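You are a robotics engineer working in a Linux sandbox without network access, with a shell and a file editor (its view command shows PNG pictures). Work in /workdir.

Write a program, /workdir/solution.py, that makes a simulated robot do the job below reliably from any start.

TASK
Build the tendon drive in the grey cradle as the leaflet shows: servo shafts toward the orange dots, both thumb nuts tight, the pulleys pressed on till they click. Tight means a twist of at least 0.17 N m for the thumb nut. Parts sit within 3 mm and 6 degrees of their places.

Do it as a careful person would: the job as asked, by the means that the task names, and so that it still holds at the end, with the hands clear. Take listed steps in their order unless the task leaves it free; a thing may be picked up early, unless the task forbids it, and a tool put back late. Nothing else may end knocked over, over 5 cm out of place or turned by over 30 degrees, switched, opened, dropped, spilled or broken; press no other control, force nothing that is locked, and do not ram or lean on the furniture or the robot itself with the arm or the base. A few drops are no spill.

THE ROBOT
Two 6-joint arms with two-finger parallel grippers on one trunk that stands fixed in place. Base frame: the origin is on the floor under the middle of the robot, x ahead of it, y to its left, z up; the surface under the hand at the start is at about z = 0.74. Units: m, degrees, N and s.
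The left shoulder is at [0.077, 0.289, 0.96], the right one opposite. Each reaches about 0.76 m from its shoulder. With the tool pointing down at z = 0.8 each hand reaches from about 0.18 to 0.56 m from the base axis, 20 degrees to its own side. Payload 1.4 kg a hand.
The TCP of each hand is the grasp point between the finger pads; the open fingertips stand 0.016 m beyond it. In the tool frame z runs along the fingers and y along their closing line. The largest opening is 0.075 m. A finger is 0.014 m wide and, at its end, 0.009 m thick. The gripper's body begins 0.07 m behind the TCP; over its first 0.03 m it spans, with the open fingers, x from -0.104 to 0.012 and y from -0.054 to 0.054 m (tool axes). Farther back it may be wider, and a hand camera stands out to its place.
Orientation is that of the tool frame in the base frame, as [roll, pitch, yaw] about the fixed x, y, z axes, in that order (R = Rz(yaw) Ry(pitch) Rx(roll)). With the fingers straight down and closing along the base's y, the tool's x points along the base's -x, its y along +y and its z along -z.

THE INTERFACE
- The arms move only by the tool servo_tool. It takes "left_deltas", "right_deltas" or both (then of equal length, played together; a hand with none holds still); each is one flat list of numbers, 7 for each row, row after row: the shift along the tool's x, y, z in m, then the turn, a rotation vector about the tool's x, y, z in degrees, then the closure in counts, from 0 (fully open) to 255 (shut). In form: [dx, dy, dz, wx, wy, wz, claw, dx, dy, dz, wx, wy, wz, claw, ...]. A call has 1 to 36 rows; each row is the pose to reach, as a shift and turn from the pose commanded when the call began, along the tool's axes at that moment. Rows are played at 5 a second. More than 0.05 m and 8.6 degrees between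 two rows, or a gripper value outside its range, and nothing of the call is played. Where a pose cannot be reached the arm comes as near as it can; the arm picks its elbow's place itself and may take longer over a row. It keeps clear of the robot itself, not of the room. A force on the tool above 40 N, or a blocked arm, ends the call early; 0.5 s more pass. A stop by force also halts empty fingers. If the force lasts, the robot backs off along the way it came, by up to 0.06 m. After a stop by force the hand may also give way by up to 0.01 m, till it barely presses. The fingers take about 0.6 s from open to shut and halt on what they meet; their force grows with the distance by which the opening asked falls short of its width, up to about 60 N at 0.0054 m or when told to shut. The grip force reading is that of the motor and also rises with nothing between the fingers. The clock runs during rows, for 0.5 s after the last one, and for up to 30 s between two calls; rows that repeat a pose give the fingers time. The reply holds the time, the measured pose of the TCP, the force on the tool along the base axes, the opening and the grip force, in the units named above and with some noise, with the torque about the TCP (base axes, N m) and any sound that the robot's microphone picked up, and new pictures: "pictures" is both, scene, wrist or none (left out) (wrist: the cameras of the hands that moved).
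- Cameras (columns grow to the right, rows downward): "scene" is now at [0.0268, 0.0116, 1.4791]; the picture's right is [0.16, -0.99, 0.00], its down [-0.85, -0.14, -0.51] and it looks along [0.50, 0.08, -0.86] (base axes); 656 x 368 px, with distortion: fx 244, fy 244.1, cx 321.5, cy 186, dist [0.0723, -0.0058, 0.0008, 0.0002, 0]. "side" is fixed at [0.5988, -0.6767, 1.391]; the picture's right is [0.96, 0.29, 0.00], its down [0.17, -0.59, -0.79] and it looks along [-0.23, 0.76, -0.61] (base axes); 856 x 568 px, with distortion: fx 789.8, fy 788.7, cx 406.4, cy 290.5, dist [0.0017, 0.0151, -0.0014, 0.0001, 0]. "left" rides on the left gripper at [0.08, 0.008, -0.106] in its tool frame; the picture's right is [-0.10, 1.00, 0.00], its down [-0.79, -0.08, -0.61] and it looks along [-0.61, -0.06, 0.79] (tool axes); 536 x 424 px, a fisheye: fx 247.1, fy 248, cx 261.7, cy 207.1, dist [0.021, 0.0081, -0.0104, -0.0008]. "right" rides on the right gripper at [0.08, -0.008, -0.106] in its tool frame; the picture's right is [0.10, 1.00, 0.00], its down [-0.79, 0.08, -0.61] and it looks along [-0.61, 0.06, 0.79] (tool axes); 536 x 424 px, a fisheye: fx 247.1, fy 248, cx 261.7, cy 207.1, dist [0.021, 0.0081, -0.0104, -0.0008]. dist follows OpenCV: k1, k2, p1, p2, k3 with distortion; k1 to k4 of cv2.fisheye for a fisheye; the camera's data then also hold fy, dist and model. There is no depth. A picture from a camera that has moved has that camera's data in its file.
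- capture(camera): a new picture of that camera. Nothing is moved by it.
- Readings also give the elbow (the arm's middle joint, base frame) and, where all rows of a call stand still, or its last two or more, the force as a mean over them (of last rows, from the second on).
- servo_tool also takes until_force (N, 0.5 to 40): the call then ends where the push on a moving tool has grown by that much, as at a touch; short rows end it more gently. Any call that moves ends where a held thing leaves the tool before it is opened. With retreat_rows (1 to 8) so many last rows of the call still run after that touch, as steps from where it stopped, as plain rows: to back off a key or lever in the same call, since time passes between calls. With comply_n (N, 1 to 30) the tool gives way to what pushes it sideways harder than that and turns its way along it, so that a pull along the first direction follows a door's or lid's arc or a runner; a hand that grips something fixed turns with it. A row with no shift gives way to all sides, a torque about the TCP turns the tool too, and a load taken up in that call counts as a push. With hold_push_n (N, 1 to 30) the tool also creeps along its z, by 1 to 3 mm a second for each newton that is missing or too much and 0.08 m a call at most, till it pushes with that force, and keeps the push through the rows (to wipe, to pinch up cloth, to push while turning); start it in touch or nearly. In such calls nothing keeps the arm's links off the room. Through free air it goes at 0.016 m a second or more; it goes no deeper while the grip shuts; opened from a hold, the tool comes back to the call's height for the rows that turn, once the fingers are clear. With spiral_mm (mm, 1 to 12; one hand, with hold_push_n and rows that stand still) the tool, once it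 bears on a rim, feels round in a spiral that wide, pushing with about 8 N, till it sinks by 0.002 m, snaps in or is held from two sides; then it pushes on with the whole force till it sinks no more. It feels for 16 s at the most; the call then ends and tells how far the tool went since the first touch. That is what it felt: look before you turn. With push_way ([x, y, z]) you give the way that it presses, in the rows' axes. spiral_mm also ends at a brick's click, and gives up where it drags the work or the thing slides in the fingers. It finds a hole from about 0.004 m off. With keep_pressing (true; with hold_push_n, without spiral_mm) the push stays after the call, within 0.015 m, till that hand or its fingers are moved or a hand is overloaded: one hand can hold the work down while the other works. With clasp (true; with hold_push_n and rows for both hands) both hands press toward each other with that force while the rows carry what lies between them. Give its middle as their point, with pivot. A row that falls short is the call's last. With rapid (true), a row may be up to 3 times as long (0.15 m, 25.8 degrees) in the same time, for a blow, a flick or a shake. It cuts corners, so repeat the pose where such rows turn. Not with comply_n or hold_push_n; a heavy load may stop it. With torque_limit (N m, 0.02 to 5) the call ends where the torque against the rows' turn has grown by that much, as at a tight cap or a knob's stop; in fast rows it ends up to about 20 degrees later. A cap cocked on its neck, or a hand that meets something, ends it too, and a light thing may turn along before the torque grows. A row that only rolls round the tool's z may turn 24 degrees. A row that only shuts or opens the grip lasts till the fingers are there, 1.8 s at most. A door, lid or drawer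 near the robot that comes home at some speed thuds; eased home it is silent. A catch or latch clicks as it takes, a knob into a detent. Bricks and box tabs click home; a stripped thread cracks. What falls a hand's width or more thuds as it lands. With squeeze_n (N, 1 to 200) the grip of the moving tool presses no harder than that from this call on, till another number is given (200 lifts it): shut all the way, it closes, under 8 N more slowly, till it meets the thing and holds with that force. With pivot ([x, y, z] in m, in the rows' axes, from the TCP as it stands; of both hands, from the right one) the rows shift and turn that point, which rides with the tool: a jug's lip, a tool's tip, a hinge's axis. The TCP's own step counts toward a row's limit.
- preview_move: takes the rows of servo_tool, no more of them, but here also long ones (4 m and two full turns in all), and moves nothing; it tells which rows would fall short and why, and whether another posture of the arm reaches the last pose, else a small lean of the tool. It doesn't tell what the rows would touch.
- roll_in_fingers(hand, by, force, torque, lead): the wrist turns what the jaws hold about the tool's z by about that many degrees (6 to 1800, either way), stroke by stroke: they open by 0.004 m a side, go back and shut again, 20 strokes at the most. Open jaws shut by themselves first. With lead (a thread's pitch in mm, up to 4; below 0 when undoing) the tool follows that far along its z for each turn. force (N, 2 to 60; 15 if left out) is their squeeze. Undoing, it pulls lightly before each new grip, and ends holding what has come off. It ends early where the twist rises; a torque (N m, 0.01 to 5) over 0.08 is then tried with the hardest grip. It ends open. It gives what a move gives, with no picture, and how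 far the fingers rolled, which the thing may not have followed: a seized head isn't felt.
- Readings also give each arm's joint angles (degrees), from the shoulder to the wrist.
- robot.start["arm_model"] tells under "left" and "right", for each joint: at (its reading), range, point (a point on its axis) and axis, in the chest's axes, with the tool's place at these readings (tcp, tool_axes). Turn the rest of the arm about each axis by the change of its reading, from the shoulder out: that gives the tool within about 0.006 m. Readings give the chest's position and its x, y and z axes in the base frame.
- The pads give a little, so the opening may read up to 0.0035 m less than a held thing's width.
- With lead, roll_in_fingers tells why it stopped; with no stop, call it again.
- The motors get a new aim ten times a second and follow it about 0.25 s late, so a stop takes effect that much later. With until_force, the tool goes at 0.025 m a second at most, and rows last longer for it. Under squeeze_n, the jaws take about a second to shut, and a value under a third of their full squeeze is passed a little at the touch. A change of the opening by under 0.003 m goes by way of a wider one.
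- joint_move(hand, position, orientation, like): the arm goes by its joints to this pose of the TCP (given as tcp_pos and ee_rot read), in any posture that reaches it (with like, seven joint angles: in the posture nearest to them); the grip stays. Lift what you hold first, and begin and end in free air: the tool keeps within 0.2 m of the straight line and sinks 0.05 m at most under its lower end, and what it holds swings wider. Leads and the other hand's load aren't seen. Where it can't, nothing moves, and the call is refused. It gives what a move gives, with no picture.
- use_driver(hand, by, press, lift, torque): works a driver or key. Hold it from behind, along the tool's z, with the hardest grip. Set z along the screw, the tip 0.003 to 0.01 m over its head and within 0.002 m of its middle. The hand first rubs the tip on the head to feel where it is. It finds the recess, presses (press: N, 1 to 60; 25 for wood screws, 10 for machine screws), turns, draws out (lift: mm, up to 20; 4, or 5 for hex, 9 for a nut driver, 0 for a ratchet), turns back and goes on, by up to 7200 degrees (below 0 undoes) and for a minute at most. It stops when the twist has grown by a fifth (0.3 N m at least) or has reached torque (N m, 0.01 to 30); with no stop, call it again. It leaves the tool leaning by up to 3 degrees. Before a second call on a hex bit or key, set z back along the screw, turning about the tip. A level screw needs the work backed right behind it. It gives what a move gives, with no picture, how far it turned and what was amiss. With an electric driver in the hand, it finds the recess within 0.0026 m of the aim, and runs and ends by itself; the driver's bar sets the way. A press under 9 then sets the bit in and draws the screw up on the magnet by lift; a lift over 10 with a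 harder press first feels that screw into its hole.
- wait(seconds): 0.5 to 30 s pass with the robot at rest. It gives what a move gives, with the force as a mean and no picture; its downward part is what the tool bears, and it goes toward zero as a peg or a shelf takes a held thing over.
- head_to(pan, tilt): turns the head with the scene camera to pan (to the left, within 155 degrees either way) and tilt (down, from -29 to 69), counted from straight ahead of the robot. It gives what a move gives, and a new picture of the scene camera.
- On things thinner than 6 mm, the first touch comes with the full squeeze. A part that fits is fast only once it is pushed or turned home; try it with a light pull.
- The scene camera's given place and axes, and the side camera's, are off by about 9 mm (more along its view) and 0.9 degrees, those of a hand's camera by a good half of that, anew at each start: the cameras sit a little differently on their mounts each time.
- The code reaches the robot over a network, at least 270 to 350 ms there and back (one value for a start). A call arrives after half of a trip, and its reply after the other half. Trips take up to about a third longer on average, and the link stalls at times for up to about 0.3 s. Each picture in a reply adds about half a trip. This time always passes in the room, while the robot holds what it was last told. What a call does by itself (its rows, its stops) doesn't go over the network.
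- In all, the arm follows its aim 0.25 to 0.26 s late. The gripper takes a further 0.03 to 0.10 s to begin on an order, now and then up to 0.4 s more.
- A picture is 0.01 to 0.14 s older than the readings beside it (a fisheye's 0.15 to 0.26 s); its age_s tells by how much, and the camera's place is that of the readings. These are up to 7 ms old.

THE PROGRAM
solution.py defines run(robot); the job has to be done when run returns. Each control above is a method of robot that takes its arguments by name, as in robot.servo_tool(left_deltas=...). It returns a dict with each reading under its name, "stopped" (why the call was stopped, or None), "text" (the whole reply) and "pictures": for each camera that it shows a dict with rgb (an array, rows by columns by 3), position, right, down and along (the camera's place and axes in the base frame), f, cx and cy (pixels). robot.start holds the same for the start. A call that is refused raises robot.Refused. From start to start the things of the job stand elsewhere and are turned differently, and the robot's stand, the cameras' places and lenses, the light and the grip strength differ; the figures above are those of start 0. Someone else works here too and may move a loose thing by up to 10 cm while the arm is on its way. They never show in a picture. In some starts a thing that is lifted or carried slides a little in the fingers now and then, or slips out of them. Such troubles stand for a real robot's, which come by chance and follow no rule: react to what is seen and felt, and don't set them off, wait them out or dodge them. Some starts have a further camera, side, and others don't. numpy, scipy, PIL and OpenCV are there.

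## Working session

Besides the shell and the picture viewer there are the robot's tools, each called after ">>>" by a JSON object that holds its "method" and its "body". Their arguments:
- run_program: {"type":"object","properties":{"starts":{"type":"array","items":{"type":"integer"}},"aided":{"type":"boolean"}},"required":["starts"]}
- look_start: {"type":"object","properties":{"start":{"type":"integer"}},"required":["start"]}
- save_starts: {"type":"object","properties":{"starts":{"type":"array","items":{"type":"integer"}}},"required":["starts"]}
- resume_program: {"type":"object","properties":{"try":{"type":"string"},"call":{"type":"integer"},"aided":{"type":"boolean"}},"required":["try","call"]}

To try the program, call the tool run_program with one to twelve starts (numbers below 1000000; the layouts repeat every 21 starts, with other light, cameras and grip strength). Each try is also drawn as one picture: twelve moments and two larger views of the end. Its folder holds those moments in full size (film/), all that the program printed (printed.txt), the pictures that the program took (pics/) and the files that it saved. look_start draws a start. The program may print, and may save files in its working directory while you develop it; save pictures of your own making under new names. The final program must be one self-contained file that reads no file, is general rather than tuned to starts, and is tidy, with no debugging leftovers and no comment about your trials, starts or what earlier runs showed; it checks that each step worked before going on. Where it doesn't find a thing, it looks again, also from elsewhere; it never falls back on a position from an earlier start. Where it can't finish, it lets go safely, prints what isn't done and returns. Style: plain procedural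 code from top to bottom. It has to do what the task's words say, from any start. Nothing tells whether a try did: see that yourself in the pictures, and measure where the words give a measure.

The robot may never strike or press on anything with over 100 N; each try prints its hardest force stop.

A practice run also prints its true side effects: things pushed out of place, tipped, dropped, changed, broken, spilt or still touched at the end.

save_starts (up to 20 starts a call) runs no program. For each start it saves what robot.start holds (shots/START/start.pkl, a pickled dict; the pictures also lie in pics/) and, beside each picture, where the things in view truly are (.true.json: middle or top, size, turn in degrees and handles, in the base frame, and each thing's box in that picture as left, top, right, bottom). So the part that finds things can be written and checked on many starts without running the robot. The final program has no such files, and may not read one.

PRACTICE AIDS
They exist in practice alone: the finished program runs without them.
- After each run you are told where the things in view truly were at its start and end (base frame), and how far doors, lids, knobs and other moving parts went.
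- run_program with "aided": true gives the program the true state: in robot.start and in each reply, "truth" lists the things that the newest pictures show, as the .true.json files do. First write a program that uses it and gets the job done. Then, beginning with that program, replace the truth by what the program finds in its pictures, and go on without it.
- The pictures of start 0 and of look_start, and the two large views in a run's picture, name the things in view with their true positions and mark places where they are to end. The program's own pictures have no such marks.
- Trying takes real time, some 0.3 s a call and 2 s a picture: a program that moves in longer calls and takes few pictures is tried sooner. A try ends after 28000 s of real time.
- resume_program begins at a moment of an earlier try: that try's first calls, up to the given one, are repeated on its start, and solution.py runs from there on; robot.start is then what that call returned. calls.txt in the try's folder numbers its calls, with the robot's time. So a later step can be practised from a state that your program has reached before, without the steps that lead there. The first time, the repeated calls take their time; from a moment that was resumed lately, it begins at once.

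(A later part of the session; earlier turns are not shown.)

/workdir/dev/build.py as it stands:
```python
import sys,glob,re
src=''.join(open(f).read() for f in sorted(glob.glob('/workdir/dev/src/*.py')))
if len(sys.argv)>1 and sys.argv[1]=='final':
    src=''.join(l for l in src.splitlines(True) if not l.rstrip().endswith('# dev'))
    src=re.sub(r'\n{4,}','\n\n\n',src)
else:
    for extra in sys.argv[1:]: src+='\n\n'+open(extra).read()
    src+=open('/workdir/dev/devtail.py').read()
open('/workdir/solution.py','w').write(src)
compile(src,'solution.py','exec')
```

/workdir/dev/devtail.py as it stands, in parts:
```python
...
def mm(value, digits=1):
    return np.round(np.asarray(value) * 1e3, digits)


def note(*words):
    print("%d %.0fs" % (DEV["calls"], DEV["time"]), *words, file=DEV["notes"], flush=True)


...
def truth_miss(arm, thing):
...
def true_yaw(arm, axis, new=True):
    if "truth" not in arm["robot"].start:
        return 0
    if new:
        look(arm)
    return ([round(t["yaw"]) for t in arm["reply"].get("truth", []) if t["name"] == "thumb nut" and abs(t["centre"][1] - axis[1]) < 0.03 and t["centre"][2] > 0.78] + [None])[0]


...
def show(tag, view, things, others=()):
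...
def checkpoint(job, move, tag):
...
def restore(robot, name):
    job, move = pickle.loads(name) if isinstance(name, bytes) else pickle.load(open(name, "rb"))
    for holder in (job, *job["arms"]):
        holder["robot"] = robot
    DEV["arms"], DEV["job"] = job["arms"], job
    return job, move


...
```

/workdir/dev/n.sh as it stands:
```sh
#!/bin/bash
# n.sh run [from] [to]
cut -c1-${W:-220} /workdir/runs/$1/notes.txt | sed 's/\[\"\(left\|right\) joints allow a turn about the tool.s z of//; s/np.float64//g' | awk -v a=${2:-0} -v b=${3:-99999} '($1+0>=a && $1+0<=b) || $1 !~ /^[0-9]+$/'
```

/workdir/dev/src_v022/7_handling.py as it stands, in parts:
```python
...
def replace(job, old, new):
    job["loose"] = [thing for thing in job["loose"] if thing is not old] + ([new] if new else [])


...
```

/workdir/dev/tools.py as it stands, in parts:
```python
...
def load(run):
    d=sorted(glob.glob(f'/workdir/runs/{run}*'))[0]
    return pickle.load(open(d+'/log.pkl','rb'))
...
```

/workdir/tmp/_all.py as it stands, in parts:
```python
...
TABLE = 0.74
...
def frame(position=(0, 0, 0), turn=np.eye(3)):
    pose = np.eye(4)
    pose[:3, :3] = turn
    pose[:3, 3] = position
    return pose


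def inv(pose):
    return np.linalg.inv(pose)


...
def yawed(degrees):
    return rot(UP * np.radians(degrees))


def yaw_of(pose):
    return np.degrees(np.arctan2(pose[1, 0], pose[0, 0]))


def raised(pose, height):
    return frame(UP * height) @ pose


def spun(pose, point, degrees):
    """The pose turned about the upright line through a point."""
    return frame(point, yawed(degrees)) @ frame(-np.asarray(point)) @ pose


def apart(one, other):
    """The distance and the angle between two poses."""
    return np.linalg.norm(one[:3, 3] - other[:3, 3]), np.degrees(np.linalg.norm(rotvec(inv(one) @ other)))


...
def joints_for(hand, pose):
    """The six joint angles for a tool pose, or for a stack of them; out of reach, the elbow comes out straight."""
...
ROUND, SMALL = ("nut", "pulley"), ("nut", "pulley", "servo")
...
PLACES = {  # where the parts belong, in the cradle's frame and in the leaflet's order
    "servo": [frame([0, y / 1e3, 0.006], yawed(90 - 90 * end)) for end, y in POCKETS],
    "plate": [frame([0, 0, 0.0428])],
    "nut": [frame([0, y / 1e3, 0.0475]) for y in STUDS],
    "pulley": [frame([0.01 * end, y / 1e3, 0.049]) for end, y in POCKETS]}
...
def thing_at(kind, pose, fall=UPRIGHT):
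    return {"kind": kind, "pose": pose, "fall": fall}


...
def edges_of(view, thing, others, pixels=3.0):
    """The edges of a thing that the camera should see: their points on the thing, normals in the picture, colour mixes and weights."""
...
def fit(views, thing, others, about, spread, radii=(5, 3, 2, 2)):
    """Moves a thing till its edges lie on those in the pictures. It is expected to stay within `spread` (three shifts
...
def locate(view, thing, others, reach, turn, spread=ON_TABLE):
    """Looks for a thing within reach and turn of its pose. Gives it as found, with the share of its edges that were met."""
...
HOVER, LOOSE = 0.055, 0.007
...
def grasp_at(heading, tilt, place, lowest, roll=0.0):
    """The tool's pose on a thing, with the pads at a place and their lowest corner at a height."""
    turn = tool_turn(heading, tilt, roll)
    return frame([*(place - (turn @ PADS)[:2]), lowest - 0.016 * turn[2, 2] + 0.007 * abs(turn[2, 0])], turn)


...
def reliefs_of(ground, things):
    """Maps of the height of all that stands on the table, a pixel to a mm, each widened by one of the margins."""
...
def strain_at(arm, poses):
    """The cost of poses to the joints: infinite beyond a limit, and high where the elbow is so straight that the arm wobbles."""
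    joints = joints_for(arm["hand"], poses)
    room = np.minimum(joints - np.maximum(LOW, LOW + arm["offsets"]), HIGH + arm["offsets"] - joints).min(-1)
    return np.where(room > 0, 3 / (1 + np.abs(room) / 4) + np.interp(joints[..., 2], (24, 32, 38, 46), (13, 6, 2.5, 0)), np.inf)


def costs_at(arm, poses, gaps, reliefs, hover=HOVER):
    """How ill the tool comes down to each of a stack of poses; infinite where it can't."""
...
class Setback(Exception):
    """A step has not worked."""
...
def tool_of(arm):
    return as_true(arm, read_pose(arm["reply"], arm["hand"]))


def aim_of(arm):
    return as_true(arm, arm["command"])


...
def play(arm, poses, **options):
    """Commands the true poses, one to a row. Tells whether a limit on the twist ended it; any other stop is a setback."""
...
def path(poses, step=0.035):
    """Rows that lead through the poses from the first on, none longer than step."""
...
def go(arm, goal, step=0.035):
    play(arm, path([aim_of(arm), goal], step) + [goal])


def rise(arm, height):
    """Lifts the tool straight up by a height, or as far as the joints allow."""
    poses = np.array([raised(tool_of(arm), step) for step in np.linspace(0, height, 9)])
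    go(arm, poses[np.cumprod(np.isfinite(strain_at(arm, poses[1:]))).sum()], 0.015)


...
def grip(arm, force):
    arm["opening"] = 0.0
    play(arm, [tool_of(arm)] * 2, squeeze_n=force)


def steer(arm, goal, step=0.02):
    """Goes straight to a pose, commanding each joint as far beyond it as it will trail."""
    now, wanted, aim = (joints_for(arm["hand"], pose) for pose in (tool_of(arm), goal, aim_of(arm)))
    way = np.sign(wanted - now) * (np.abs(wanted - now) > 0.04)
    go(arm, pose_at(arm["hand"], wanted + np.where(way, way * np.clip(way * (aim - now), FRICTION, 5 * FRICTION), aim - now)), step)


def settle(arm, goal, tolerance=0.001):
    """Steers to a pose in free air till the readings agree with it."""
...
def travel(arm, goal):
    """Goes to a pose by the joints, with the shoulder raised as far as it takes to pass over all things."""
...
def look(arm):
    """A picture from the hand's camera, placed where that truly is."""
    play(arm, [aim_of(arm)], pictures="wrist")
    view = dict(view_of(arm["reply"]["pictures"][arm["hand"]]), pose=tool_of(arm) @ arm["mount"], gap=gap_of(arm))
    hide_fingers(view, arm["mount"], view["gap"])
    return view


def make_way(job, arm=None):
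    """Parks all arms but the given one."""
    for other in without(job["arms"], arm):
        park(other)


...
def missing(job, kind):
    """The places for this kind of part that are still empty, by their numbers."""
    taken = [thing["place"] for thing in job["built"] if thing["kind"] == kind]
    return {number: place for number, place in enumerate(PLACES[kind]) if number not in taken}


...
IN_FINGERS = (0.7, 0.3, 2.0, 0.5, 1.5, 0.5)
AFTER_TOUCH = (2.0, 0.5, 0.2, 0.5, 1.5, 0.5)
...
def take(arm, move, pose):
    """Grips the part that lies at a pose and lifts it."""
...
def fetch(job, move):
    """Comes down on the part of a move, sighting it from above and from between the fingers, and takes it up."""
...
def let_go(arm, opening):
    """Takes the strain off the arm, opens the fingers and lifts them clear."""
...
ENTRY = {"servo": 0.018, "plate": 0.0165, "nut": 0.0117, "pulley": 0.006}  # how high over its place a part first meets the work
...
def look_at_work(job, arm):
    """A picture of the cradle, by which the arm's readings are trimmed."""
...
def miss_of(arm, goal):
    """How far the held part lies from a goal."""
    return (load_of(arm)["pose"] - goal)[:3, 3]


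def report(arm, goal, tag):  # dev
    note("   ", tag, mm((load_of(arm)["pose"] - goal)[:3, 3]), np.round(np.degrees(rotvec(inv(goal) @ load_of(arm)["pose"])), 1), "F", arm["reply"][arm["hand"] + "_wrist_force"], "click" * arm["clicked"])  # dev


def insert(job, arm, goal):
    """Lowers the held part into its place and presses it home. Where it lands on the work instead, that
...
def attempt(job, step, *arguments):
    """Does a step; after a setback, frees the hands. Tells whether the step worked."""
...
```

```bash
cd /workdir && ls dev/*.py; grep -l "restore(" dev/*.py tmp/*.py | head; tail -n 30 $(grep -l "restore(" dev/*.py tmp/*.py | grep -v devtail | grep -v _all | tail -1); sed -n 116,120p runs/024_start29/calls.txt | cut -c1-150
```

```text
dev/base.py
dev/build.py
dev/bundle.py
dev/bundle2.py
dev/devtail.py
dev/e1.py
dev/e2.py
dev/e3.py
dev/embed.py
dev/exp_lib.py
dev/lib.py
dev/models.py
dev/rl.py
dev/s.py
dev/shapes_param.py
dev/sv.py
dev/tools.py
dev/vis.py
dev/vtools.py
dev/x1.py
dev/x2.py
dev/x3.py
dev/x4.py
dev/x5.py
dev/x6.py
dev/x7.py
dev/devtail.py
dev/x1.py
dev/x2.py
dev/x3.py
dev/x4.py
dev/x5.py
dev/x6.py
dev/x7.py
def nut_yaw(arm, goal):
    look(arm)
    return [t["yaw"] for t in arm["reply"].get("truth", []) if t["name"] == "thumb nut" and abs(t["centre"][1] - goal[1, 3]) < 0.03]


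def run(robot):
    job, move = restore(robot, STATE)
    arm, goal = move["arm"], move["goal"]
    arm.update(reply=robot.start, command=read_pose(robot.start, arm["hand"]), load=None)
    look_at_work(job, arm)
    note("start", nut_yaw(arm, goal))
    axis = goal[:3, 3]
    begin = raised(goal @ move["grasp"], 0.003)
    for force in (50, 200):
        open_to(arm, 0.034)
        note("open", nut_yaw(arm, goal))
        go(arm, begin)
        steer(arm, begin)
        grip(arm, force)
        note("gripped", nut_yaw(arm, goal), mm(gap_of(arm)), arm["reply"]["left_grip_force"], mm((tool_of(arm) - begin)[:3, 3]))
        start = aim_of(arm)
        for angle in range(6, 80, 6):
            play(arm, [spun(start, axis, -angle)] * 3)
            first = arm["reply"]["left_torque"]
            note(angle, first, nut_yaw(arm, goal), arm["reply"]["left_torque"][2], arm["reply"]["left_wrist_force"], mm(gap_of(arm)), arm["reply"]["left_grip_force"], np.round(joints_for("left", arm["command"]) - joints_for("left", read_pose(arm["reply"], "left")), 2), sound(arm)[1:])
    open_to(arm, 0.034)
    note("open", nut_yaw(arm, goal))
116 270.1 s servo_tool
117 271.8 s servo_tool
118 272.9 s servo_tool
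119 278.8 s servo_tool
120 279.9 s servo_tool
```

```bash
cd /workdir && cat > dev/ed.py <<'E'
def sub(f,a,b,n=1):
    import glob
    p=glob.glob('/workdir/dev/src/%s*.py'%f)[0];s=open(p).read();assert s.count(a)>=1,(f,a);assert n==0 or s.count(a)==n,(f,a,s.count(a));open(p,'w').write(s.replace(a,b))
E
python3 - <<'E'
import sys;sys.path.insert(0,'/workdir/dev')
from ed import sub
sub('7','''def holding_at(arm, pose):''','''def draw_nearer(job, plate):
    """Hooks the fingers behind one rail of the rest, and draws it a little toward the arm with the plate on it."""
    rest = frame([*plate["pose"][:2, 3], TABLE], yawed((yaw_of(plate["pose"]) + 90) % 180 - 90))
    hooks = rest @ [grasp_at(heading, tilt, (0.046, y), 0.006) for y in (-0.062, 0.062) for heading in range(-20, 21, 10) for tilt in (45, 50)]
    reliefs, way = reliefs_of(job["ground"], job["built"] + [thing for thing in job["loose"] if thing["kind"] in SMALL]), -rest[:3, 0]
    costs = np.array([costs_at(arm, hooks, 0.003, reliefs) + costs_at(arm, frame(0.056 * way) @ hooks, 0.003, reliefs) for arm in job["arms"]])
    if np.isinf(costs.min()):
        raise Setback("the plate is out of the hands' reach")
    arm, hook = job["arms"][costs.min(1).argmin()], hooks[costs.min(0).argmin()]
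    note("  hook", np.round(costs.min(1), 1), mm(hook[:3, 3]), np.round(joints_for(arm["hand"], hook)))  # dev
    make_way(job, arm)
    arm["opening"] = 0.003
    travel(arm, raised(hook, HOVER))
    seen = locate(look(arm), plate, job["built"] + job["loose"], 0.008, 0)
    note("  sight", round(seen["share"], 2), mm((seen["pose"] - plate["pose"])[:3, 3]), truth_miss(arm, seen))  # dev
    if seen["share"] < 0.4:
        raise Setback("the plate is not where it was")
    steer(arm, seen["pose"] @ inv(plate["pose"]) @ hook, 0.01)
    job["drawn"] = True
    for _ in range(4):
        if apart(tool_of(arm), aim_of(arm))[0] < 0.012:
            go(arm, frame(0.014 * way) @ aim_of(arm), 0.004)
            note("    drawn", mm((tool_of(arm) - aim_of(arm))[:3, 3]), arm["reply"][arm["hand"] + "_wrist_force"])  # dev
            show("drawn", look(arm), [], [])  # dev
            note([(t["name"], t["centre"], t["yaw"], t["tilt"]) for t in arm["reply"].get("truth", []) if "plate" in t["name"]])  # dev
    go(arm, frame(-0.004 * way) @ tool_of(arm))
    rise(arm, HOVER)


def holding_at(arm, pose):''')
sub('8','''    if np.isinf(move["cost"]):
        raise Setback(f"the {kind} is out of the hands' reach")
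    fetch(job, move)''','''    if np.isinf(move["cost"]) and kind == "plate" and not job["drawn"]:
        draw_nearer(job, move["thing"])
        return
    if np.isinf(move["cost"]):
        raise Setback(f"the {kind} is out of the hands' reach")
    fetch(job, move)''')
sub('8','''"drops": {}, ''','''"drops": {}, "drawn": False, ''')
# fetch
sub('7','''    if thing["share"] < 0.4:
        raise Setback(f"the {thing['kind']} is not where it was")
    settle(''','''    if thing["share"] < 0.4:
        raise Setback(f"the {thing['kind']} is not where it was")
    arm["failed"].append(thing["pose"] @ approach)
    if np.isinf(strain_at(arm, thing["pose"] @ approach)):
        raise Setback(f"the {thing['kind']} is out of this grasp's reach")
    settle(''')
sub('7','''    if fit([close], thing, others, about, spread, (8, 5, 3, 2, 2))["share"] < 0.12:''','''    if len(edges_of(close, thing, others)[0]) > 20 and fit([close], thing, others, about, spread, (8, 5, 3, 2, 2))["share"] < 0.12:''')
sub('7','''    take(arm, move, thing["pose"])
''','''    take(arm, move, thing["pose"])
    arm["failed"].pop()
''')
sub('7','''    arm["trim"] = raised(arm["trim"], change)
''','''    if change < -0.006:
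        raise Setback("the hand stopped short of the table")
    arm["trim"] = raised(arm["trim"], change)
''')
# load
sub('7','''    spread, slides = (AFTER_TOUCH, [0]) if load["touched"] else (IN_FINGERS, [0, 0.004, 0.008, -0.004])
    fits = [fit([view], thing_at(load["kind"], raised(tool @ load["taken"], -slide)), job["built"] + job["loose"], about, spread, (4, 3, 2, 2))
            for slide in slides]
''','''    slides = [0, *[ENTRY["pulley"]] * (load["kind"] == "pulley")] if load["touched"] else [0, -0.004, *np.arange(0.004, SLIDE[load["kind"]], 0.004)]
    fits = [fit([view], thing_at(load["kind"], raised(tool @ load["taken"], -slide)), job["built"] + job["loose"], about,
                np.add(AFTER_TOUCH if load["touched"] else IN_FINGERS, np.multiply(SLID, abs(slide))), (4, 3, 2, 2)) for slide in slides]
''')
sub('7','''AFTER_TOUCH = (2.0, 0.5, 0.2, 0.5, 1.5, 0.5)
''','''AFTER_TOUCH = (2.0, 0.5, 0.2, 0.5, 1.5, 0.5)
SLID = (100, 0, 0, 0, 300, 0)  # how these spreads grow with a slide
SLIDE = {"servo": 0.017, "plate": 0.009, "nut": 0.009, "pulley": 0.009}  # how far a part can slide and still be held
''')
sub('7','''        report(arm, goal, "stuck")  # dev
''','''        report(arm, goal, "stuck")  # dev
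        if kind == "pulley" and miss_of(arm, goal)[2] < entry / 2 and np.linalg.norm(miss_of(arm, goal)[:2]) < 0.004:
            return
''')
sub('7','''        if sits:
''','''        if sits and (arm["clicked"] or kind != "pulley"):
''')
E
cat > dev/x8.py <<'E'
def run(robot):
    job, move = restore(robot, "/workdir/runs/024_start29/state118.pkl")
    job["drawn"] = False
    for arm in job["arms"]:
        arm["failed"] = []
    for _ in range(4):
        if missing(job, "plate"):
            attempt(job, move_next, "plate")
    make_way(job)
E
python3 dev/build.py dev/x8.py
```

```text
(no output)
```

>>> {"method": "resume_program", "body": {"try": "024_start29", "call": 118, "aided": true}}

```text
start 29: the program ran to its end; ended at 470 s after 87 calls; force stops 0; side effects: none; picture: runs/025_start29/film.png
truly, at the start (base frame, m): servo middle [0.574, 0.263, 0.765], turned -94.0 degrees; servo middle [0.627, 0.146, 0.765], turned -106.0 degrees; servo middle [0.537, 0.207, 0.765], turned 162.0 degrees; clamp plate middle [0.667, -0.085, 0.756], turned -85.0 degrees; thumb nut middle [0.45, 0.006, 0.746], turned -133.0 degrees; thumb nut middle [0.741, 0.105, 0.746], turned 60.0 degrees; tendon pulley middle [0.462, -0.186, 0.747], turned 66.0 degrees; tendon pulley middle [0.444, -0.068, 0.747], turned -160.0 degrees; tendon pulley middle [0.424, 0.083, 0.747], turned 24.0 degrees; plate rest middle [0.667, -0.085, 0.747], turned -85.0 degrees
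truly, at the end (base frame, m): servo middle [0.536, 0.038, 0.771], turned -90.0 degrees; servo middle [0.536, -0.038, 0.771], turned -90.0 degrees; servo middle [0.536, 0.0, 0.771], turned 90.0 degrees; clamp plate middle [0.535, 0.0, 0.785], turned -90.0 degrees; thumb nut middle [0.45, 0.006, 0.746], turned -133.0 degrees; thumb nut middle [0.741, 0.105, 0.746], turned 60.0 degrees; tendon pulley middle [0.462, -0.186, 0.747], turned 66.0 degrees; tendon pulley middle [0.444, -0.068, 0.747], turned -160.0 degrees; tendon pulley middle [0.424, 0.083, 0.747], turned 24.0 degrees
calls 87 sim 469.9 real 161 cpu 34
```

```bash
cd /workdir && W=200 dev/n.sh 025_start29 | head -60; ls runs/025_start29/v*drawn*
```

```text
4 277s survey [('pl', 680.0, -79.0, 0.88), ('re', 680.0, -79.0, 0), ('pu', 473.0, -186.0, 0.74), ('pu', 451.0, -67.0, 0.71), ('nu', 456.0, 8.0, 0.9), ('nu', 754.0, 117.0, 0.68)]
4 277s MOVE plate [680. -79.] 5 left tilt -20/-40/r0/s0 width 46.8 -> 0 [545.   5.] 1 cost inf
7 291s     lies [0.94]
7 291s   inspect 0.94 [-2.7 -2.5 -0. ] 0 (0, 0, 0)
7 291s MOVE plate [677. -81.] 5 left tilt -20/-40/r0/s0 width 46.8 -> 0 [545.   5.] 1 cost inf
7 291s   hook [inf  5.] [ 723.  -140.4  761.6] [13. 80. 36. 14. 88. -1.]
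13 312s   sight 0.97 [ 0.3  1.6 -0. ] ERR [ 0.8 -0.7  1. ] true [131.  -85.   13.5] tilt 0
15 317s     drawn [ 4.7 -0.7  3.6] [13.8, 2.3, -3.4]
16 318s [('clamp plate', [0.66, -0.084, 0.756], -88.0, 0), ('plate rest', [0.66, -0.084, 0.747], -88.0, 0)]
17 320s     drawn [ 4.4 -0.9  2.6] [-1.9, -1.6, 0.9]
18 321s [('clamp plate', [0.651, -0.083, 0.756], -93.0, 0), ('plate rest', [0.651, -0.083, 0.747], -93.0, 0)]
19 323s     drawn [ 4.4 -1.   2.9] [1.6, -0.4, -1.1]
20 324s [('clamp plate', [0.642, -0.083, 0.756], -98.0, 0), ('plate rest', [0.642, -0.083, 0.747], -98.0, 0)]
21 326s     drawn [ 5.5 -1.1  2.8] [3.5, 0.9, -0.2]
22 327s [('clamp plate', [0.634, -0.083, 0.756], -102.0, 0), ('plate rest', [0.634, -0.083, 0.747], -102.0, 0)]
28 339s survey [('pl', 646.0, -78.0, 0.86), ('re', 646.0, -78.0, 0), ('pu', 451.0, -67.0, 0.78), ('pu', 472.0, -186.0, 0.74), ('nu', 456.0, 8.0, 0.9), ('nu', 754.0, 116.0, 0.68)]
28 339s MOVE plate [646. -78.] -12 right tilt 49/-10/r-8/s0 width 46.8 -> None [448. 232.] 0 cost 19.5
30 351s     lies [0.99]
30 351s   inspect 0.99 [-2.7  1.9 -0. ] 0 (0, 0, 0)
30 351s MOVE plate [643. -76.] -11 right tilt 49/0/r-8/s0 width 46.8 -> None [448. 232.] 0 cost 19.3
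32 360s   sight 0.82 [ 0.8 -1.2 -0. ] ERR [0.2 0.1 1. ] true [ 98.  -83.   13.5] tilt 0
33 362s     settled 1 [-0.9 -0.9 -0.8] 0.22
35 367s     table -1.4 [0.5, -0.1, 2.3]
37 370s   sight 0.84 0.87 [ 0.1 -4.2  0.7] [-0.1 -0.5  0.3] ERR [0.5 2.2 1.2] true [ 98.  -83.   13.5] tilt 0
41 376s     settled 4 [-0.9 -0.4  0.8] 0.25
42 377s   gripped 45.8 46.8 21.6 [-1.2 -1.   0.9]
43 379s CHECKPOINT held
45 384s     load [0.46, 0.05, 0.11, 0.05] [-0.9 -0.1  1.7] [-0.3 -0.3  0.4] gap 45.4 ERR [1.9 4.6 4.8] true [-100.   220.    47.5] tilt 1
48 391s   set down [ 2.4  1.2 14.2]
56 406s survey [('re', 643.0, -76.0, 0), ('pl', 448.0, 232.0, 0), ('pu', 451.0, -67.0, 0.78), ('pu', 473.0, -186.0, 0.74), ('pu', 432.0, 87.0, 0.58), ('nu', 456.0, 8.0, 0.9), ('nu', 754.0, 116.0, 0.65
56 406s MOVE plate [448. 232.] 0 left tilt -20/10/r0/s0 width 46.8 -> 0 [545.   5.] 1 cost 7.4
58 414s     lies [0.86]
58 414s   inspect 0.86 [-0.8 -1.4  0. ] 1 (0, 0, 0)
58 414s MOVE plate [447. 231.] 1 left tilt -20/10/r0/s0 width 46.8 -> 0 [545.   5.] 1 cost 7.4
60 420s   sight 0.99 [ 0.6  0.5 -0. ] ERR [ 0.1  1.5 -0.5] true [-95.  226.    0.5] tilt 0
61 422s     settled 1 [-0.7 -0.3 -1.1] 0.56
63 425s     table -0.5 [2.5, -0.1, 3.3]
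65 428s   sight 0.92 0.96 [ 0.1  0.5 -0.3] [ 0.1  0.2 -0.4] ERR [ 0.2  1.8 -0.9] true [-95.  226.    0.5] tilt 0
67 431s     settled 2 [-0.6 -0.4  0.3] 0.05
68 432s   gripped 45.3 46.8 32.0 [-2.1  1.5  0.5]
69 434s CHECKPOINT held
71 439s     work 0.96 [0.7 1.8 0.4] [ 0.1 -0.1  0.2]
71 439s     load [0.91, 0.91, 0.92, 0.91] [-0.3 -0.1 -1.6] [-0.   0.   0.3] gap 45.3 ERR [ 0.6  0.7 -0.2] true [-2.   2.  83.5] tilt 0
73 443s     work 0.97 [0.1 0.5 0.1] [ 0.1 -0.1  0. ]
73 443s     load [0.92, 0.9, 0.93, 0.92] [-0.3 -0.1 -1.6] [-0.   0.   0.3] gap 45.3 ERR [ 0.8  0.4 -0.2] true [-5.   3.  61.5] tilt 1
77 449s     settled 4 [1.2 0.2 1.6] 0.39
77 449s     lined [ 1.3  0.2 22.1] [-0.1 -0.3  0.3] F [0.4, -0.7, -0.9] 
79 454s     landed [0.2 2.6 4.8] [1.  0.2 0.1] F [0.2, -0.6, 0.2] 
80 456s     pressed [-0.7  2.1 -1.7] [0.7 0.2 0.1] F [-11.1, 3.4, 5.3] 
84 462s     work 0.56 [-1.3 -2.1 -0.5] [-0.1 -0.  -0.1]
84 462s   check 0.95 [-0.5  0.6  0.3] [0.2 0.3 0. ] ERR [ 1.  -0.   0.3] true [-1.   0.  42.5] tilt 0
runs/025_start29/v016_drawn.jpg
runs/025_start29/v018_drawn.jpg
runs/025_start29/v020_drawn.jpg
runs/025_start29/v022_drawn.jpg
```

```bash
cd /workdir && python3 - <<'E'
import sys;sys.path.insert(0,'/workdir/dev')
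from ed import sub
sub('8','''    for kind in PLACES:
        for _ in range(2 * len(PLACES[kind]) + 6):
            if missing(job, kind):
                checkpoint(job, None, kind)  # dev
                attempt(job, move_next, kind)
        if missing(job, kind):
            break
''','''    """Fits the parts in the leaflet's order; it stops at a kind of part that fails time after time."""
    for kind in PLACES:
        worked = []
        while missing(job, kind) and len(worked) < 30 and worked[-7:] != [False] * 7:
            checkpoint(job, None, kind)  # dev
            worked.append(attempt(job, move_next, kind))
        if missing(job, kind):
            break
''')
E
cat > dev/x9.py <<'E'
plain_install = install
NUT_MOVES = []


def install(job, move):
    plain_install(job, move)
    if move["thing"]["kind"] == "nut":
        NUT_MOVES.append(move)
        if len(NUT_MOVES) == 2:
            for move in NUT_MOVES:
                arm = move["arm"]
                make_way(job, arm)
                begin = raised(move["goal"] @ move["grasp"], 0.003)
                arm["opening"] = move["width"] + 0.01
                arm["trim"] = np.eye(4)
                travel(arm, raised(begin, 0.04))
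                look_at_work(job, arm)
                settle(arm, begin)
                grip(arm, 200)
                start, out = aim_of(arm), []
                for angle in range(0, 50, 4):
                    play(arm, [spun(start, move["goal"][:3, 3], -angle)] * 3)
                    out.append((angle, arm["reply"][arm["hand"] + "_torque"][2], true_yaw(arm, move["goal"][:3, 3])))
                    if out[-1][1] > 0.42:
                        break
                note("RETEST", out)
                let_go(arm, move["width"] + LOOSE)
E
python3 dev/build.py dev/x9.py
```

```text
(no output)
```

>>> {"method": "run_program", "body": {"starts": [45,46,50,51,56,58], "aided": true}}

```text
start 45: the program ran to its end; ended at 1097 s after 467 calls; force stops 0; side effects: none; picture: runs/026_start45/film.png
truly, at the start (base frame, m): servo middle [0.388, -0.043, 0.765], turned 63.0 degrees; servo middle [0.469, 0.207, 0.765], turned 120.0 degrees; servo middle [0.393, 0.048, 0.765], turned 85.0 degrees; clamp plate middle [0.584, -0.053, 0.756], turned -103.0 degrees; thumb nut middle [0.676, -0.105, 0.746], turned -77.0 degrees; thumb nut middle [0.695, -0.004, 0.746], turned -34.0 degrees; tendon pulley middle [0.468, -0.169, 0.747], turned 13.0 degrees; tendon pulley middle [0.702, -0.167, 0.747], turned 69.0 degrees; tendon pulley middle [0.569, 0.125, 0.747], turned 1.0 degrees; plate rest middle [0.584, -0.053, 0.747], turned -103.0 degrees
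truly, at the end (base frame, m): servo middle [0.486, -0.038, 0.771], turned -89.0 degrees; servo middle [0.486, 0.038, 0.771], turned -90.0 degrees; servo middle [0.486, 0.0, 0.771], turned 90.0 degrees; clamp plate middle [0.486, 0.001, 0.785], turned -90.0 degrees; thumb nut middle [0.486, 0.085, 0.794], turned -53.0 degrees; thumb nut middle [0.68, 0.001, 0.746], turned -26.0 degrees; tendon pulley middle [0.468, -0.169, 0.747], turned 13.0 degrees; tendon pulley middle [0.702, -0.167, 0.747], turned 69.0 degrees; tendon pulley middle [0.569, 0.125, 0.747], turned 1.0 degrees
the fingers missed the nut
the fingers missed the nut
the fingers missed the nut
the nut is out of the hands' reach
the nut is out of the hands' reach
the nut is out of the hands' reach
the nut is out of the hands' reach
Not done: 1 x nut, 3 x pulley
calls 467 sim 1097.1 real 1038 cpu 265

start 46: the program ran to its end; ended at 1382 s after 684 calls; force stops 0; side effects: none; picture: runs/026_start46/film.png
truly, at the start (base frame, m): servo middle [0.383, 0.057, 0.765], turned -29.0 degrees; servo middle [0.491, -0.126, 0.765], turned 156.0 degrees; servo middle [0.523, 0.291, 0.765], turned 151.0 degrees; clamp plate middle [0.671, 0.08, 0.756], turned -114.0 degrees; thumb nut middle [0.544, 0.186, 0.746], turned 51.0 degrees; thumb nut middle [0.699, -0.175, 0.746], turned -175.0 degrees; tendon pulley middle [0.592, -0.12, 0.747], turned -151.0 degrees; tendon pulley middle [0.715, -0.059, 0.747], turned 42.0 degrees; tendon pulley middle [0.424, -0.108, 0.747], turned 148.0 degrees; folded orange t-shirt middle [0.516, -0.487, 0.792], turned -90.0 degrees; folded orange t-shirt middle [0.516, -0.492, 0.771], turned -89.0 degrees; folded orange t-shirt middle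 [0.516, -0.487, 0.75], turned -91.0 degrees; plate rest middle [0.671, 0.08, 0.747], turned -114.0 degrees
truly, at the end (base frame, m): servo middle [0.486, 0.05, 0.771], turned 90.0 degrees; servo middle [0.486, 0.012, 0.771], turned -90.0 degrees; servo middle [0.486, 0.088, 0.771], turned -91.0 degrees; clamp plate middle [0.486, 0.05, 0.785], turned -90.0 degrees; thumb nut middle [0.486, 0.135, 0.794], turned -84.0 degrees; thumb nut middle [0.486, -0.035, 0.794], turned -137.0 degrees; tendon pulley middle [0.496, 0.012, 0.796], turned -90.0 degrees; tendon pulley middle [0.496, 0.088, 0.796], turned 125.0 degrees; tendon pulley middle [0.476, 0.05, 0.796], turned 180.0 degrees
The tendon drive is built.
calls 684 sim 1382.2 real 1255 cpu 165

start 50: the program ran to its end; ended at 965 s after 416 calls; force stops 0; side effects: none; picture: runs/026_start50/film.png
truly, at the start (base frame, m): servo middle [0.574, 0.263, 0.765], turned -94.0 degrees; servo middle [0.627, 0.146, 0.765], turned -106.0 degrees; servo middle [0.537, 0.207, 0.765], turned 162.0 degrees; clamp plate middle [0.667, -0.085, 0.756], turned -85.0 degrees; thumb nut middle [0.45, 0.006, 0.746], turned -133.0 degrees; thumb nut middle [0.741, 0.105, 0.746], turned 60.0 degrees; tendon pulley middle [0.462, -0.186, 0.747], turned 66.0 degrees; tendon pulley middle [0.444, -0.068, 0.747], turned -160.0 degrees; tendon pulley middle [0.424, 0.083, 0.747], turned 24.0 degrees; folded orange t-shirt middle [0.566, -0.537, 0.792], turned -90.0 degrees; folded orange t-shirt middle [0.566, -0.542, 0.771], turned -89.0 degrees; folded orange t-shirt middle [0.566, -0.537, 0.75], turned -91.0 degrees
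truly, at the end (base frame, m): servo middle [0.536, 0.038, 0.771], turned -90.0 degrees; servo middle [0.536, -0.038, 0.771], turned -90.0 degrees; servo middle [0.536, 0.0, 0.771], turned 90.0 degrees; clamp plate middle [0.535, 0.0, 0.785], turned -90.0 degrees; thumb nut middle [0.536, 0.085, 0.794], turned 146.0 degrees; thumb nut middle [0.741, 0.105, 0.746], turned 60.0 degrees; tendon pulley middle [0.462, -0.186, 0.747], turned 66.0 degrees; tendon pulley middle [0.444, -0.068, 0.747], turned -160.0 degrees; tendon pulley middle [0.424, 0.083, 0.747], turned 24.0 degrees
the nut is out of the hands' reach
the nut is out of the hands' reach
the nut is out of the hands' reach
the nut is out of the hands' reach
the nut is out of the hands' reach
the nut is out of the hands' reach
the nut is out of the hands' reach
Not done: 1 x nut, 3 x pulley
calls 416 sim 965.3 real 881 cpu 187

start 51: the program ran to its end; ended at 1710 s after 797 calls; force stops 0; side effects: none; picture: runs/026_start51/film.png
truly, at the start (base frame, m): servo middle [0.686, 0.289, 0.765], turned 113.0 degrees; servo middle [0.435, 0.229, 0.765], turned -120.0 degrees; servo middle [0.443, 0.343, 0.765], turned -39.0 degrees; clamp plate middle [0.619, 0.15, 0.756], turned -93.0 degrees; thumb nut middle [0.442, -0.204, 0.746], turned -34.0 degrees; thumb nut middle [0.505, -0.099, 0.746], turned 146.0 degrees; tendon pulley middle [0.44, -0.149, 0.747], turned -59.0 degrees; tendon pulley middle [0.407, 0.098, 0.747], turned -95.0 degrees; tendon pulley middle [0.718, 0.069, 0.747], turned -173.0 degrees; plate rest middle [0.619, 0.15, 0.747], turned -93.0 degrees
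truly, at the end (base frame, m): servo middle [0.486, 0.05, 0.771], turned 90.0 degrees; servo middle [0.486, 0.088, 0.771], turned -90.0 degrees; servo middle [0.486, 0.012, 0.771], turned -90.0 degrees; clamp plate middle [0.486, 0.05, 0.785], turned -90.0 degrees; thumb nut middle [0.486, -0.035, 0.794], turned -107.0 degrees; thumb nut middle [0.486, 0.135, 0.794], turned -120.0 degrees; tendon pulley middle [0.496, 0.012, 0.796], turned 0.0 degrees; tendon pulley middle [0.496, 0.088, 0.796], turned -125.0 degrees; tendon pulley middle [0.718, 0.069, 0.747], turned -173.0 degrees
the plate is not where it was
the left arm did not get there: stopped in row 5 (left hand): the held thing left the tool; the commanded pose is now the measured one
the plate has slipped out of the fingers
the left arm did not get there: stopped in row 5 (left hand): the held thing left the tool; the commanded pose is now the measured one
the plate has slipped out of the fingers
the pulley is not where it was
the pulley is not where it was
the pulley is not where it was
the pulley is not where it was
the pulley is not where it was
the pulley is not where it was
the pulley is not where it was
Not done: 1 x pulley
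calls 797 sim 1709.4 real 1505 cpu 272

start 56: the program ran to its end; ended at 1336 s after 625 calls; force stops 0; side effects: none; picture: runs/026_start56/film.png
truly, at the start (base frame, m): servo middle [0.469, 0.186, 0.765], turned 13.0 degrees; servo middle [0.429, -0.13, 0.765], turned 132.0 degrees; servo middle [0.399, 0.243, 0.765], turned 77.0 degrees; clamp plate middle [0.615, -0.006, 0.756], turned -84.0 degrees; thumb nut middle [0.401, 0.029, 0.746], turned -107.0 degrees; thumb nut middle [0.62, -0.199, 0.746], turned 174.0 degrees; tendon pulley middle [0.492, -0.156, 0.747], turned -119.0 degrees; tendon pulley middle [0.552, -0.176, 0.747], turned 173.0 degrees; tendon pulley middle [0.44, -0.269, 0.747], turned 27.0 degrees; folded orange t-shirt middle [0.516, -0.537, 0.792], turned -90.0 degrees; folded orange t-shirt middle [0.517, -0.542, 0.771], turned -89.0 degrees; folded orange t-shirt middle [0.516, -0.536, 0.75], turned -91.0 degrees; plate rest middle [0.615, -0.006, 0.747], turned -84.0 degrees
truly, at the end (base frame, m): servo middle [0.486, 0.038, 0.771], turned -90.0 degrees; servo middle [0.486, 0.0, 0.771], turned 90.0 degrees; servo middle [0.486, -0.038, 0.771], turned -90.0 degrees; clamp plate middle [0.487, 0.0, 0.785], turned -90.0 degrees; thumb nut middle [0.486, -0.085, 0.794], turned -108.0 degrees; thumb nut middle [0.486, 0.085, 0.794], turned -106.0 degrees; tendon pulley middle [0.492, -0.156, 0.747], turned -119.0 degrees; tendon pulley middle [0.552, -0.176, 0.747], turned 173.0 degrees; tendon pulley middle [0.44, -0.269, 0.747], turned 27.0 degrees
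the nut is not where it was
the right arm did not get there: stopped in row 3 (right hand): the held thing left the tool; the commanded pose is now the measured one
the nut is not where it was
the nut is not where it was
the nut is not where it was
the nut is not where it was
the nut is not where it was
Not done: 1 x nut, 3 x pulley
calls 625 sim 1336.0 real 1198 cpu 183

start 58: the program ran to its end; ended at 1240 s after 625 calls; force stops 0; side effects: none; picture: runs/026_start58/film.png
truly, at the start (base frame, m): servo middle [0.487, 0.162, 0.765], turned 69.0 degrees; servo middle [0.662, 0.173, 0.765], turned -173.0 degrees; servo middle [0.555, 0.226, 0.765], turned -12.0 degrees; clamp plate middle [0.621, -0.09, 0.756], turned -90.0 degrees; thumb nut middle [0.697, -0.007, 0.746], turned 20.0 degrees; thumb nut middle [0.405, -0.101, 0.746], turned 53.0 degrees; tendon pulley middle [0.516, -0.313, 0.747], turned -51.0 degrees; tendon pulley middle [0.395, -0.198, 0.747], turned 40.0 degrees; tendon pulley middle [0.387, 0.002, 0.747], turned 173.0 degrees; plate rest middle [0.621, -0.09, 0.747], turned -90.0 degrees
truly, at the end (base frame, m): servo middle [0.486, 0.0, 0.771], turned 90.0 degrees; servo middle [0.486, -0.038, 0.771], turned -90.0 degrees; servo middle [0.486, 0.038, 0.771], turned -90.0 degrees; clamp plate middle [0.486, 0.001, 0.785], turned -90.0 degrees; thumb nut middle [0.486, 0.085, 0.794], turned 119.0 degrees; thumb nut middle [0.486, -0.085, 0.794], turned 13.0 degrees; tendon pulley middle [0.496, 0.038, 0.796], turned 12.0 degrees; tendon pulley middle [0.496, -0.038, 0.796], turned 90.0 degrees; tendon pulley middle [0.476, 0.0, 0.796], turned -169.0 degrees
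The tendon drive is built.
calls 625 sim 1239.7 real 1143 cpu 146
```

```bash
cd /workdir && python3 dev/s.py 026 | cut -c1-170; grep -h RETEST runs/026*/notes.txt | cut -c1-330
```

```text
== 026_start45
26 servo [396 49] 176 L t20 -> 1 c2.2  i0.85 s0.79 s0.78 g18.8 L8.6 P-0.5 check 0.96 [-0.1 -0.6 -0.1
57 servo [469 210] -149 L t-0 -> None c13.0  i0.92 s0.79 s0.82 g18.8 set down [-2.1 2.2 -3. ]
81 servo [382 202] -90 L t10 -> 2 c6.5  i0.97 s0.9 s0.9 g18.9 L P1.6 check 0.7 [-0. -0.6 0. 
110 servo [392 -41] 155 R t-0 -> None c13.3  i0.77 s0.8 s0.65 g19.1 set down [-1.9 -0.5 -3.2]
136 servo [381 -185] -59 R t15 -> 0 c6.9  i0.76 s0.83 s0.77 g19.2 L9.2 P0.4 check 0.68 [-0.1 -0.9 -0.1
164 plate [590 -49] -12 R t40/-20/r0/s0 -> 0 c8.3  i0.98 s0.73 s0.92 g44.9 L9.1 P-0.6 check 0.96 [-0.4 0. 0.2
196 nut [682 -102] -1 R t45 -> None c12.6  i0.84 s0.62 T-0.0 s0.66 g23.8 set down [1.2 1.3 2.3]
224 nut [384 167] 80 L t5 -> 1 c3.5  i0.9 s0.87 T-0.3 s0.56 g24.0 L8.4 P7.7..........| check 0.86 [-0.1 0.4 0.1
355 nut [702 -0] 0 L t56 -> None c19.3  i0.8 s0.74 T-2.7 s0.27 g0.1 SETBA the fingers missed the nut
378 nut [698 0] 0 L t56 -> None c20.5  i0.78 s0.73 T-2.9 s0.34 g0.0 SETBA the fingers missed the nut
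409 nut [692 2] 0 L t56 -> None c24.8  i0.8 i0.81 s0.72 T-3.8 s0.34 g0.1 SETBA the fingers missed the nut
432 nut [687 5] 0 L t-0 -> 0 cinf  i0.81 SETBA the nut is out of the hands' reach
441 nut [687 5] 0 L t-0 -> 0 cinf  i0.82 SETBA the nut is out of the hands' reach
451 nut [687 6] 0 L t-0 -> 0 cinf  i0.86 SETBA the nut is out of the hands' reach
461 nut [687 5] 0 L t-0 -> 0 cinf  i0.86 SETBA the nut is out of the hands' reach
== 026_start46
27 servo [376 61] 62 L t5 -> 1 c1.2  i0.73 s0.93 s0.85 g19.1 L10.3 P-0.7 check 0.67 [-0.2 -0.5 -0.1
57 servo [514 302] -118 L t-0 -> 2 c8.4  i0.83 s0.95 s0.84 g19.0 L9.1 P-0.7 check 0.56 [0.1 -0.8 0.1
89 servo [489 -119] -113 R t-0 -> None c13.3  i0.97 s0.95 s0.9 g19.1 set down [-1.2 -0.6 -0.7]
115 servo [382 40] -60 L t15 -> 0 c6.8  i0.79 s0.79 s0.82 g18.9 L8.7 P-1.4 check 0.67 [-0.1 0.1 -0.1
148 plate [665 94] -23 R t50/-84/r0/s0 -> None c25.4  i1.0 s1.0 s0.96 g45.4 set down [1.5 1.2 6.2]
174 plate [419 301] 0 L t-0/20/r0/s0 -> 0 c6.4  i0.96 s0.93 T-0.3 s0.87 g45.2 L7.6 P-1.7 check 0.95 [-0.6 -0.3 -0.4
206 nut [537 195] 0 L t-0 -> 1 c3.0  i0.96 s0.97 T-1.3 s0.76 g24.2 L9.8 L7.3 P6.4..........| check 0.95 [0.2 0.3 0.2
339 nut [698 -163] 0 R t45 -> None c13.3  i0.91 s0.77 T-1.0 s0.46 g23.9 set down [0.4 -0.1 -0.8]
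369 nut [415 -183] -40 R t10 -> 0 c4.2  i0.96 s0.92 T-0.9 s0.62 g24.2 L12.3 L6.3 P5.9..........| check 0.98 [0.1 0.4 0.3
562 pulley [420 -106] 0 L t20 -> 1 c4.0  i0.89 s0.88 T1.6 s0.72 g26.7 L-0.2 P-5.1! check 0.85 [-0.6 0.2 -0.5
590 pulley [589 -110] 0 R t25 -> 0 c6.3  i0.95 s0.93 T-0.7 s0.79 g26.8 L0.9 P-3.6! check 0.93 [-0.1 -0. -0. 
625 pulley [711 -46] 0 R t56 -> None c14.3  i0.96 s0.94 T-4.0 s0.14 g26.8 set down [0.6 -0.3 2.4]
653 pulley [385 191] 80 L t-0 -> 2 c1.7  i0.92 s0.97 T-1.1 s0.69 g26.9 L3.1 P-5.6! check 0.93 [0.1 -0.1 -0. 
== 026_start50
26 servo [544 210] -108 L t30 -> 1 c3.3  i0.65 s0.8 s0.85 g19.0 L6.8 P-0.1 check 0.85 [-0.1 0.1 -0.2
59 servo [582 267] -5 L t25 -> 2 c7.6  i0.77 s0.82 s0.79 g19.0 L9.1 P-0.8 check 0.62 [-0.1 0.2 -0.2
86 servo [636 149] -16 L t35 -> 0 c8.5  i0.83 s0.84 s0.9 g19.0 L P-1.2 check 0.66 [0. 0.6 -0. 
141 plate [646 -79] -14 R t49/0/r-8/s0 -> None c19.4  i0.85 s0.89 i0.96 s0.97 T-0.4 s0.73 g45.7 set down [0.4 0.4 12.7]
172 plate [477 198] -31 L t-20/10/r0/s0 -> 0 c7.9  i0.98 s0.99 T0.2 s0.83 g45.2 L2.9 P-1.4 check 0.96 [-0.9 0.7 0.2
204 nut [459 7] 0 L t20 -> 1 c7.3  i0.89 s0.82 T0.6 s0.66 g23.8 L12.8 L7.1 P6.3.................| check 0.84 [-0.1 0.1 -0.1
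350 nut [753 109] 0 L t-0 -> 0 cinf  i0.78 SETBA the nut is out of the hands' reach
360 nut [752 109] 0 L t-0 -> 0 cinf  i0.79 SETBA the nut is out of the hands' reach
370 nut [752 109] 0 L t-0 -> 0 cinf  i0.8 SETBA the nut is out of the hands' reach
380 nut [752 109] 0 L t-0 -> 0 cinf  i0.79 SETBA the nut is out of the hands' reach
390 nut [752 109] 0 L t-0 -> 0 cinf  i0.82 SETBA the nut is out of the hands' reach
400 nut [753 109] 0 L t-0 -> 0 cinf  i0.82 SETBA the nut is out of the hands' reach
410 nut [752 109] 0 L t-0 -> 0 cinf  i0.8 SETBA the nut is out of the hands' reach
== 026_start51
26 servo [432 228] -29 L t5 -> 2 c2.1  i0.72 s0.73 s0.67 g19.0 L8.7 P0.1 check 0.62 [-0.2 -0.2 -0.1
54 servo [440 344] 51 L t15 -> 0 c2.8  i0.83 s0.77 s0.73 g18.9 L7.9 P0.5 check 0.7 [-0.2 -0. -0.2
85 servo [686 288] -156 L t45 -> None c14.6  i0.93 s0.82 s0.67 g19.4 set down [-1.9 0.2 -1.5]
112 servo [380 134] -150 L t10 -> 1 c6.4  i0.71 s0.66 s0.73 g18.9 L6.2 P-0.5 check 0.5 [-0.3 -0.3 -0.2
144 plate [618 148] -2 L t-10/0/r-12/s0 -> None c16.5  i0.91 s0.97 T0.5 s0.91 g45.0 set down [-2.7 0.8 10.8]
175 plate [448 297] 0 L t10/20/r0/s0 -> 0 c6.5  i0.97 s0.84 T3.6 SETBA the plate is not where it was
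192 plate [475 350] 1 L t10/-20/r0/s0 -> 0 c7.3  i0.97 s0.93 T-0.6 s0.84 g45.0 SETBA  the held thing left the tool;
208  SETBA the plate has slipped out of the fingers
217 plate [477 345] 2 L t-10/0/r0/s0 -> 0 c9.5  i0.96 s0.98 T-1.0 s0.91 g45.4 SETBA  the held thing left the tool;
231  SETBA the plate has slipped out of the fingers
241 plate [478 344] 3 L t-0/20/r0/s0 -> 0 c9.9  i0.95 s0.87 T-0.3 s0.8 g45.0 L6.4 P-1.3 check 0.96 [-0.6 -0. 0.1
275 nut [436 -210] 0 R t10 -> 0 c4.2  i0.88 s0.89 T-2.1 s0.68 g23.2 L7.3 P6.8...........| check 0.95 [0.1 0.1 0. 
408 nut [506 -104] 0 L t30 -> 1 c11.0  i0.83 s0.78 T2.3 s0.67 g23.7 L5.4 P4.5..........| check 0.83 [-0.1 0.1 -0.1
609 pulley [404 95] 0 L t10 -> 2 c2.8  i0.92 s0.91 T0.6 s0.36 g26.6 L2.3 P-4.3! check 0.76 [-0.4 0.6 -0.5
640 pulley [433 -153] 0 R t20 -> 0 c4.1  i0.97 s0.9 T-2.3 s0.54 g26.8 L0.9 P-3.2! check 0.94 [0.1 -0.1 -0. 
671 pulley [721 64] 0 L t56 -> None c16.4  i0.97 s0.71 T-2.7 SETBA the pulley is not where it was
688 pulley [720 64] 0 L t56 -> None c18.4  i0.97 s0.67 T-2.7 SETBA the pulley is not where it was
705 pulley [720 64] 0 L t56 -> None c20.4  i0.97 s0.72 T-3.2 SETBA the pulley is not where it was
724 pulley [720 64] 0 L t56 -> None c22.4  i0.97 s0.72 T-2.9 SETBA the pulley is not where it was
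744 pulley [721 66] 0 L t56 -> None c23.4  i1.0 s0.71 T-2.1 SETBA the pulley is not where it was
761 pulley [721 64] 0 L t56 -> None c24.4  i0.97 s0.67 T-2.4 SETBA the pulley is not where it was
781 pulley [721 64] 0 L t56 -> None c25.8  i0.98 s0.57 T-2.0 SETBA the pulley is not where it was
== 026_start56
26 servo [426 -160] -142 R t15 -> 1 c1.8  i0.84 s0.74 s0.79 g19.2 L9.5 P-0.8 check 0.7 [-0.1 -1.3 -0.1
57 servo [414 216] 163 L t-0 -> None c13.0  i0.6 s0.7 s0.55 g19.1 set down [-0.5 0.1 2.4]
85 servo [381 -57] 60 R t10 -> 0 c6.4  i0.83 s0.81 s0.76 g19.0 L9.5 P-1.6 check 0.53 [-0. -0.7 -0. 
114 servo [487 157] 98 L t-0 -> None c13.7  i0.89 s0.77 s0.71 g19.2 set down [-1.2 1.8 -2.6]
141 servo [418 73] 60 R t20 -> 2 c7.3  i0.91 s0.86 s0.89 g19.1 L8.4 P-2.3 check 0.62 [0. -0. 0.
171 plate [623 -46] 2 R t49/0/r-12/s0 -> None c19.9  i0.95 s0.94 T-0.6 s0.85 g45.1 set down [-4.4 1.6 10.5]
202 plate [506 -379] -60 R t10/-20/r0/s0 -> 0 c6.4  i0.97 s0.93 T-0.6 s0.92 g45.3 L8.5 P-1.6 check 0.95 [-0.7 0.2 -0.4
239 nut [411 2] 0 R t5 -> 0 c3.7  i0.98 s0.89 T-0.2 s0.39 g23.5 L9.4 L7.2 P6.1...........| check 0.95 [-0. 0.1 0.1
375 nut [612 -242] 0 R t30 -> 1 c10.0  i0.91 s0.02 SETBA the nut is not where it was
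385 nut [567 -266] 0 R t30 -> 1 c9.9  i0.94 s0.81 T-0.8 s0.68 g23.6 L6.4 P5.3....................| SETBA  the held thing left the tool;
581 nut [771 -308] 0 R t56 -> None c21.1  i0.49 SETBA the nut is not where it was
590 nut [771 -308] 0 R t56 -> None c21.0  i0.48 SETBA the nut is not where it was
599 nut [771 -308] 0 R t56 -> None c20.9  i0.48 SETBA the nut is not where it was
608 nut [771 -308] 0 R t56 -> None c21.0  i0.49 SETBA the nut is not where it was
617 nut [771 -308] 0 R t56 -> None c20.9  i0.41 SETBA the nut is not where it was
== 026_start58
26 servo [482 158] 157 L t15 -> 1 c1.8  i0.79 s0.75 s0.78 g19.2 L8.5 P-0.8 check 0.77 [-0.3 -0. -0.3
56 servo [551 219] 76 L t10 -> 2 c6.8  i0.62 s0.74 s0.65 g19.1 L8.2 P-0.1 check 0.71 [-0.2 0.3 -0.2
91 servo [658 166] -84 L t40e -> None c17.0  i0.86 s0.87 s0.83 g53.1 set down [-2.8 -0. -2.7]
114 servo [507 296] -30 L t25 -> 0 c7.6  i0.73 s0.74 s0.72 g19.0 L8.8 P-0.1 check 0.78 [0. 0.3 0. 
145 plate [614 -96] -1 R t40/-20/r-8/s0 -> 0 c16.8  i0.99 s0.43 T-3.5 s0.79 g45.2 L10.1 P-1.4 check 0.97 [-0.1 1. 0.2
179 nut [397 -106] 0 R t5 -> 0 c3.6  i0.91 s0.81 T-0.4 s0.49 g23.7 L6.5 P5.7..........| check 0.92 [-0.2 0.2 0.1
308 nut [691 -15] 0 R t54 -> None c15.8  i0.96 s0.72 T-1.6 s0.72 g23.4 set down [1.4 2.3 4.6]
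336 nut [386 197] 80 L t5 -> 1 c3.6  i0.87 s0.84 T-0.9 s0.49 g23.6 L6.9 P..........| check 0.77 [0.2 0.2 0.2
532 pulley [386 -206] 0 R t-0 -> 0 c1.8  i0.98 s0.96 T-0.8 s0.76 g26.6 L P-4.9! check 0.97 [0.5 0. -0.2
566 pulley [380 -1] 0 R t-0 -> 1 c1.9  i0.96 s0.95 T1.5 s0.89 g26.8 L-0.2 P-5.4! check 0.95 [0.1 0. -0. 
595 pulley [504 -324] 0 R t20 -> 2 c4.7  i0.99 s0.97 T-2.5 s0.6 g27.1 L0.9 P-5.1! check 0.96 [-0. 0.1 0.1
526 1054s RETEST [(0, 0.02, -83), (4, 0.16, -83), (8, 0.24, -83), (12, 0.34, -83), (16, 0.43, -84)]
554 1104s RETEST [(0, -0.02, -115), (4, 0.26, -116), (8, 0.34, -119), (12, 0.39, -123), (16, 0.39, -127), (20, 0.42, -130), (24, 0.35, -134), (28, 0.44, -137)]
581 1158s RETEST [(0, 0.05, -105), (4, 0.36, -106), (8, 0.36, -106), (12, 0.31, -106), (16, 0.23, -106), (20, 0.2, -106), (24, 0.33, -106), (28, 0.43, -107)]
602 1196s RETEST [(0, -0.02, -120), (4, 0.19, -120), (8, 0.26, -120), (12, 0.44, -120)]
487 978s RETEST [(0, -0.03, 14), (4, 0.33, 14), (8, 0.29, 14), (12, 0.21, 14), (16, 0.06, 14), (20, 0.15, 14), (24, 0.3, 14), (28, 0.36, 14), (32, 0.46, 13)]
524 1037s RETEST [(0, 0.02, 133), (4, 0.35, 131), (8, 0.37, 130), (12, 0.31, 129), (16, 0.22, 129), (20, 0.18, 129), (24, 0.12, 129), (28, 0.25, 129), (32, 0.35, 128), (36, 0.38, 126), (40, 0.39, 123), (44, 0.44, 119)]
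```

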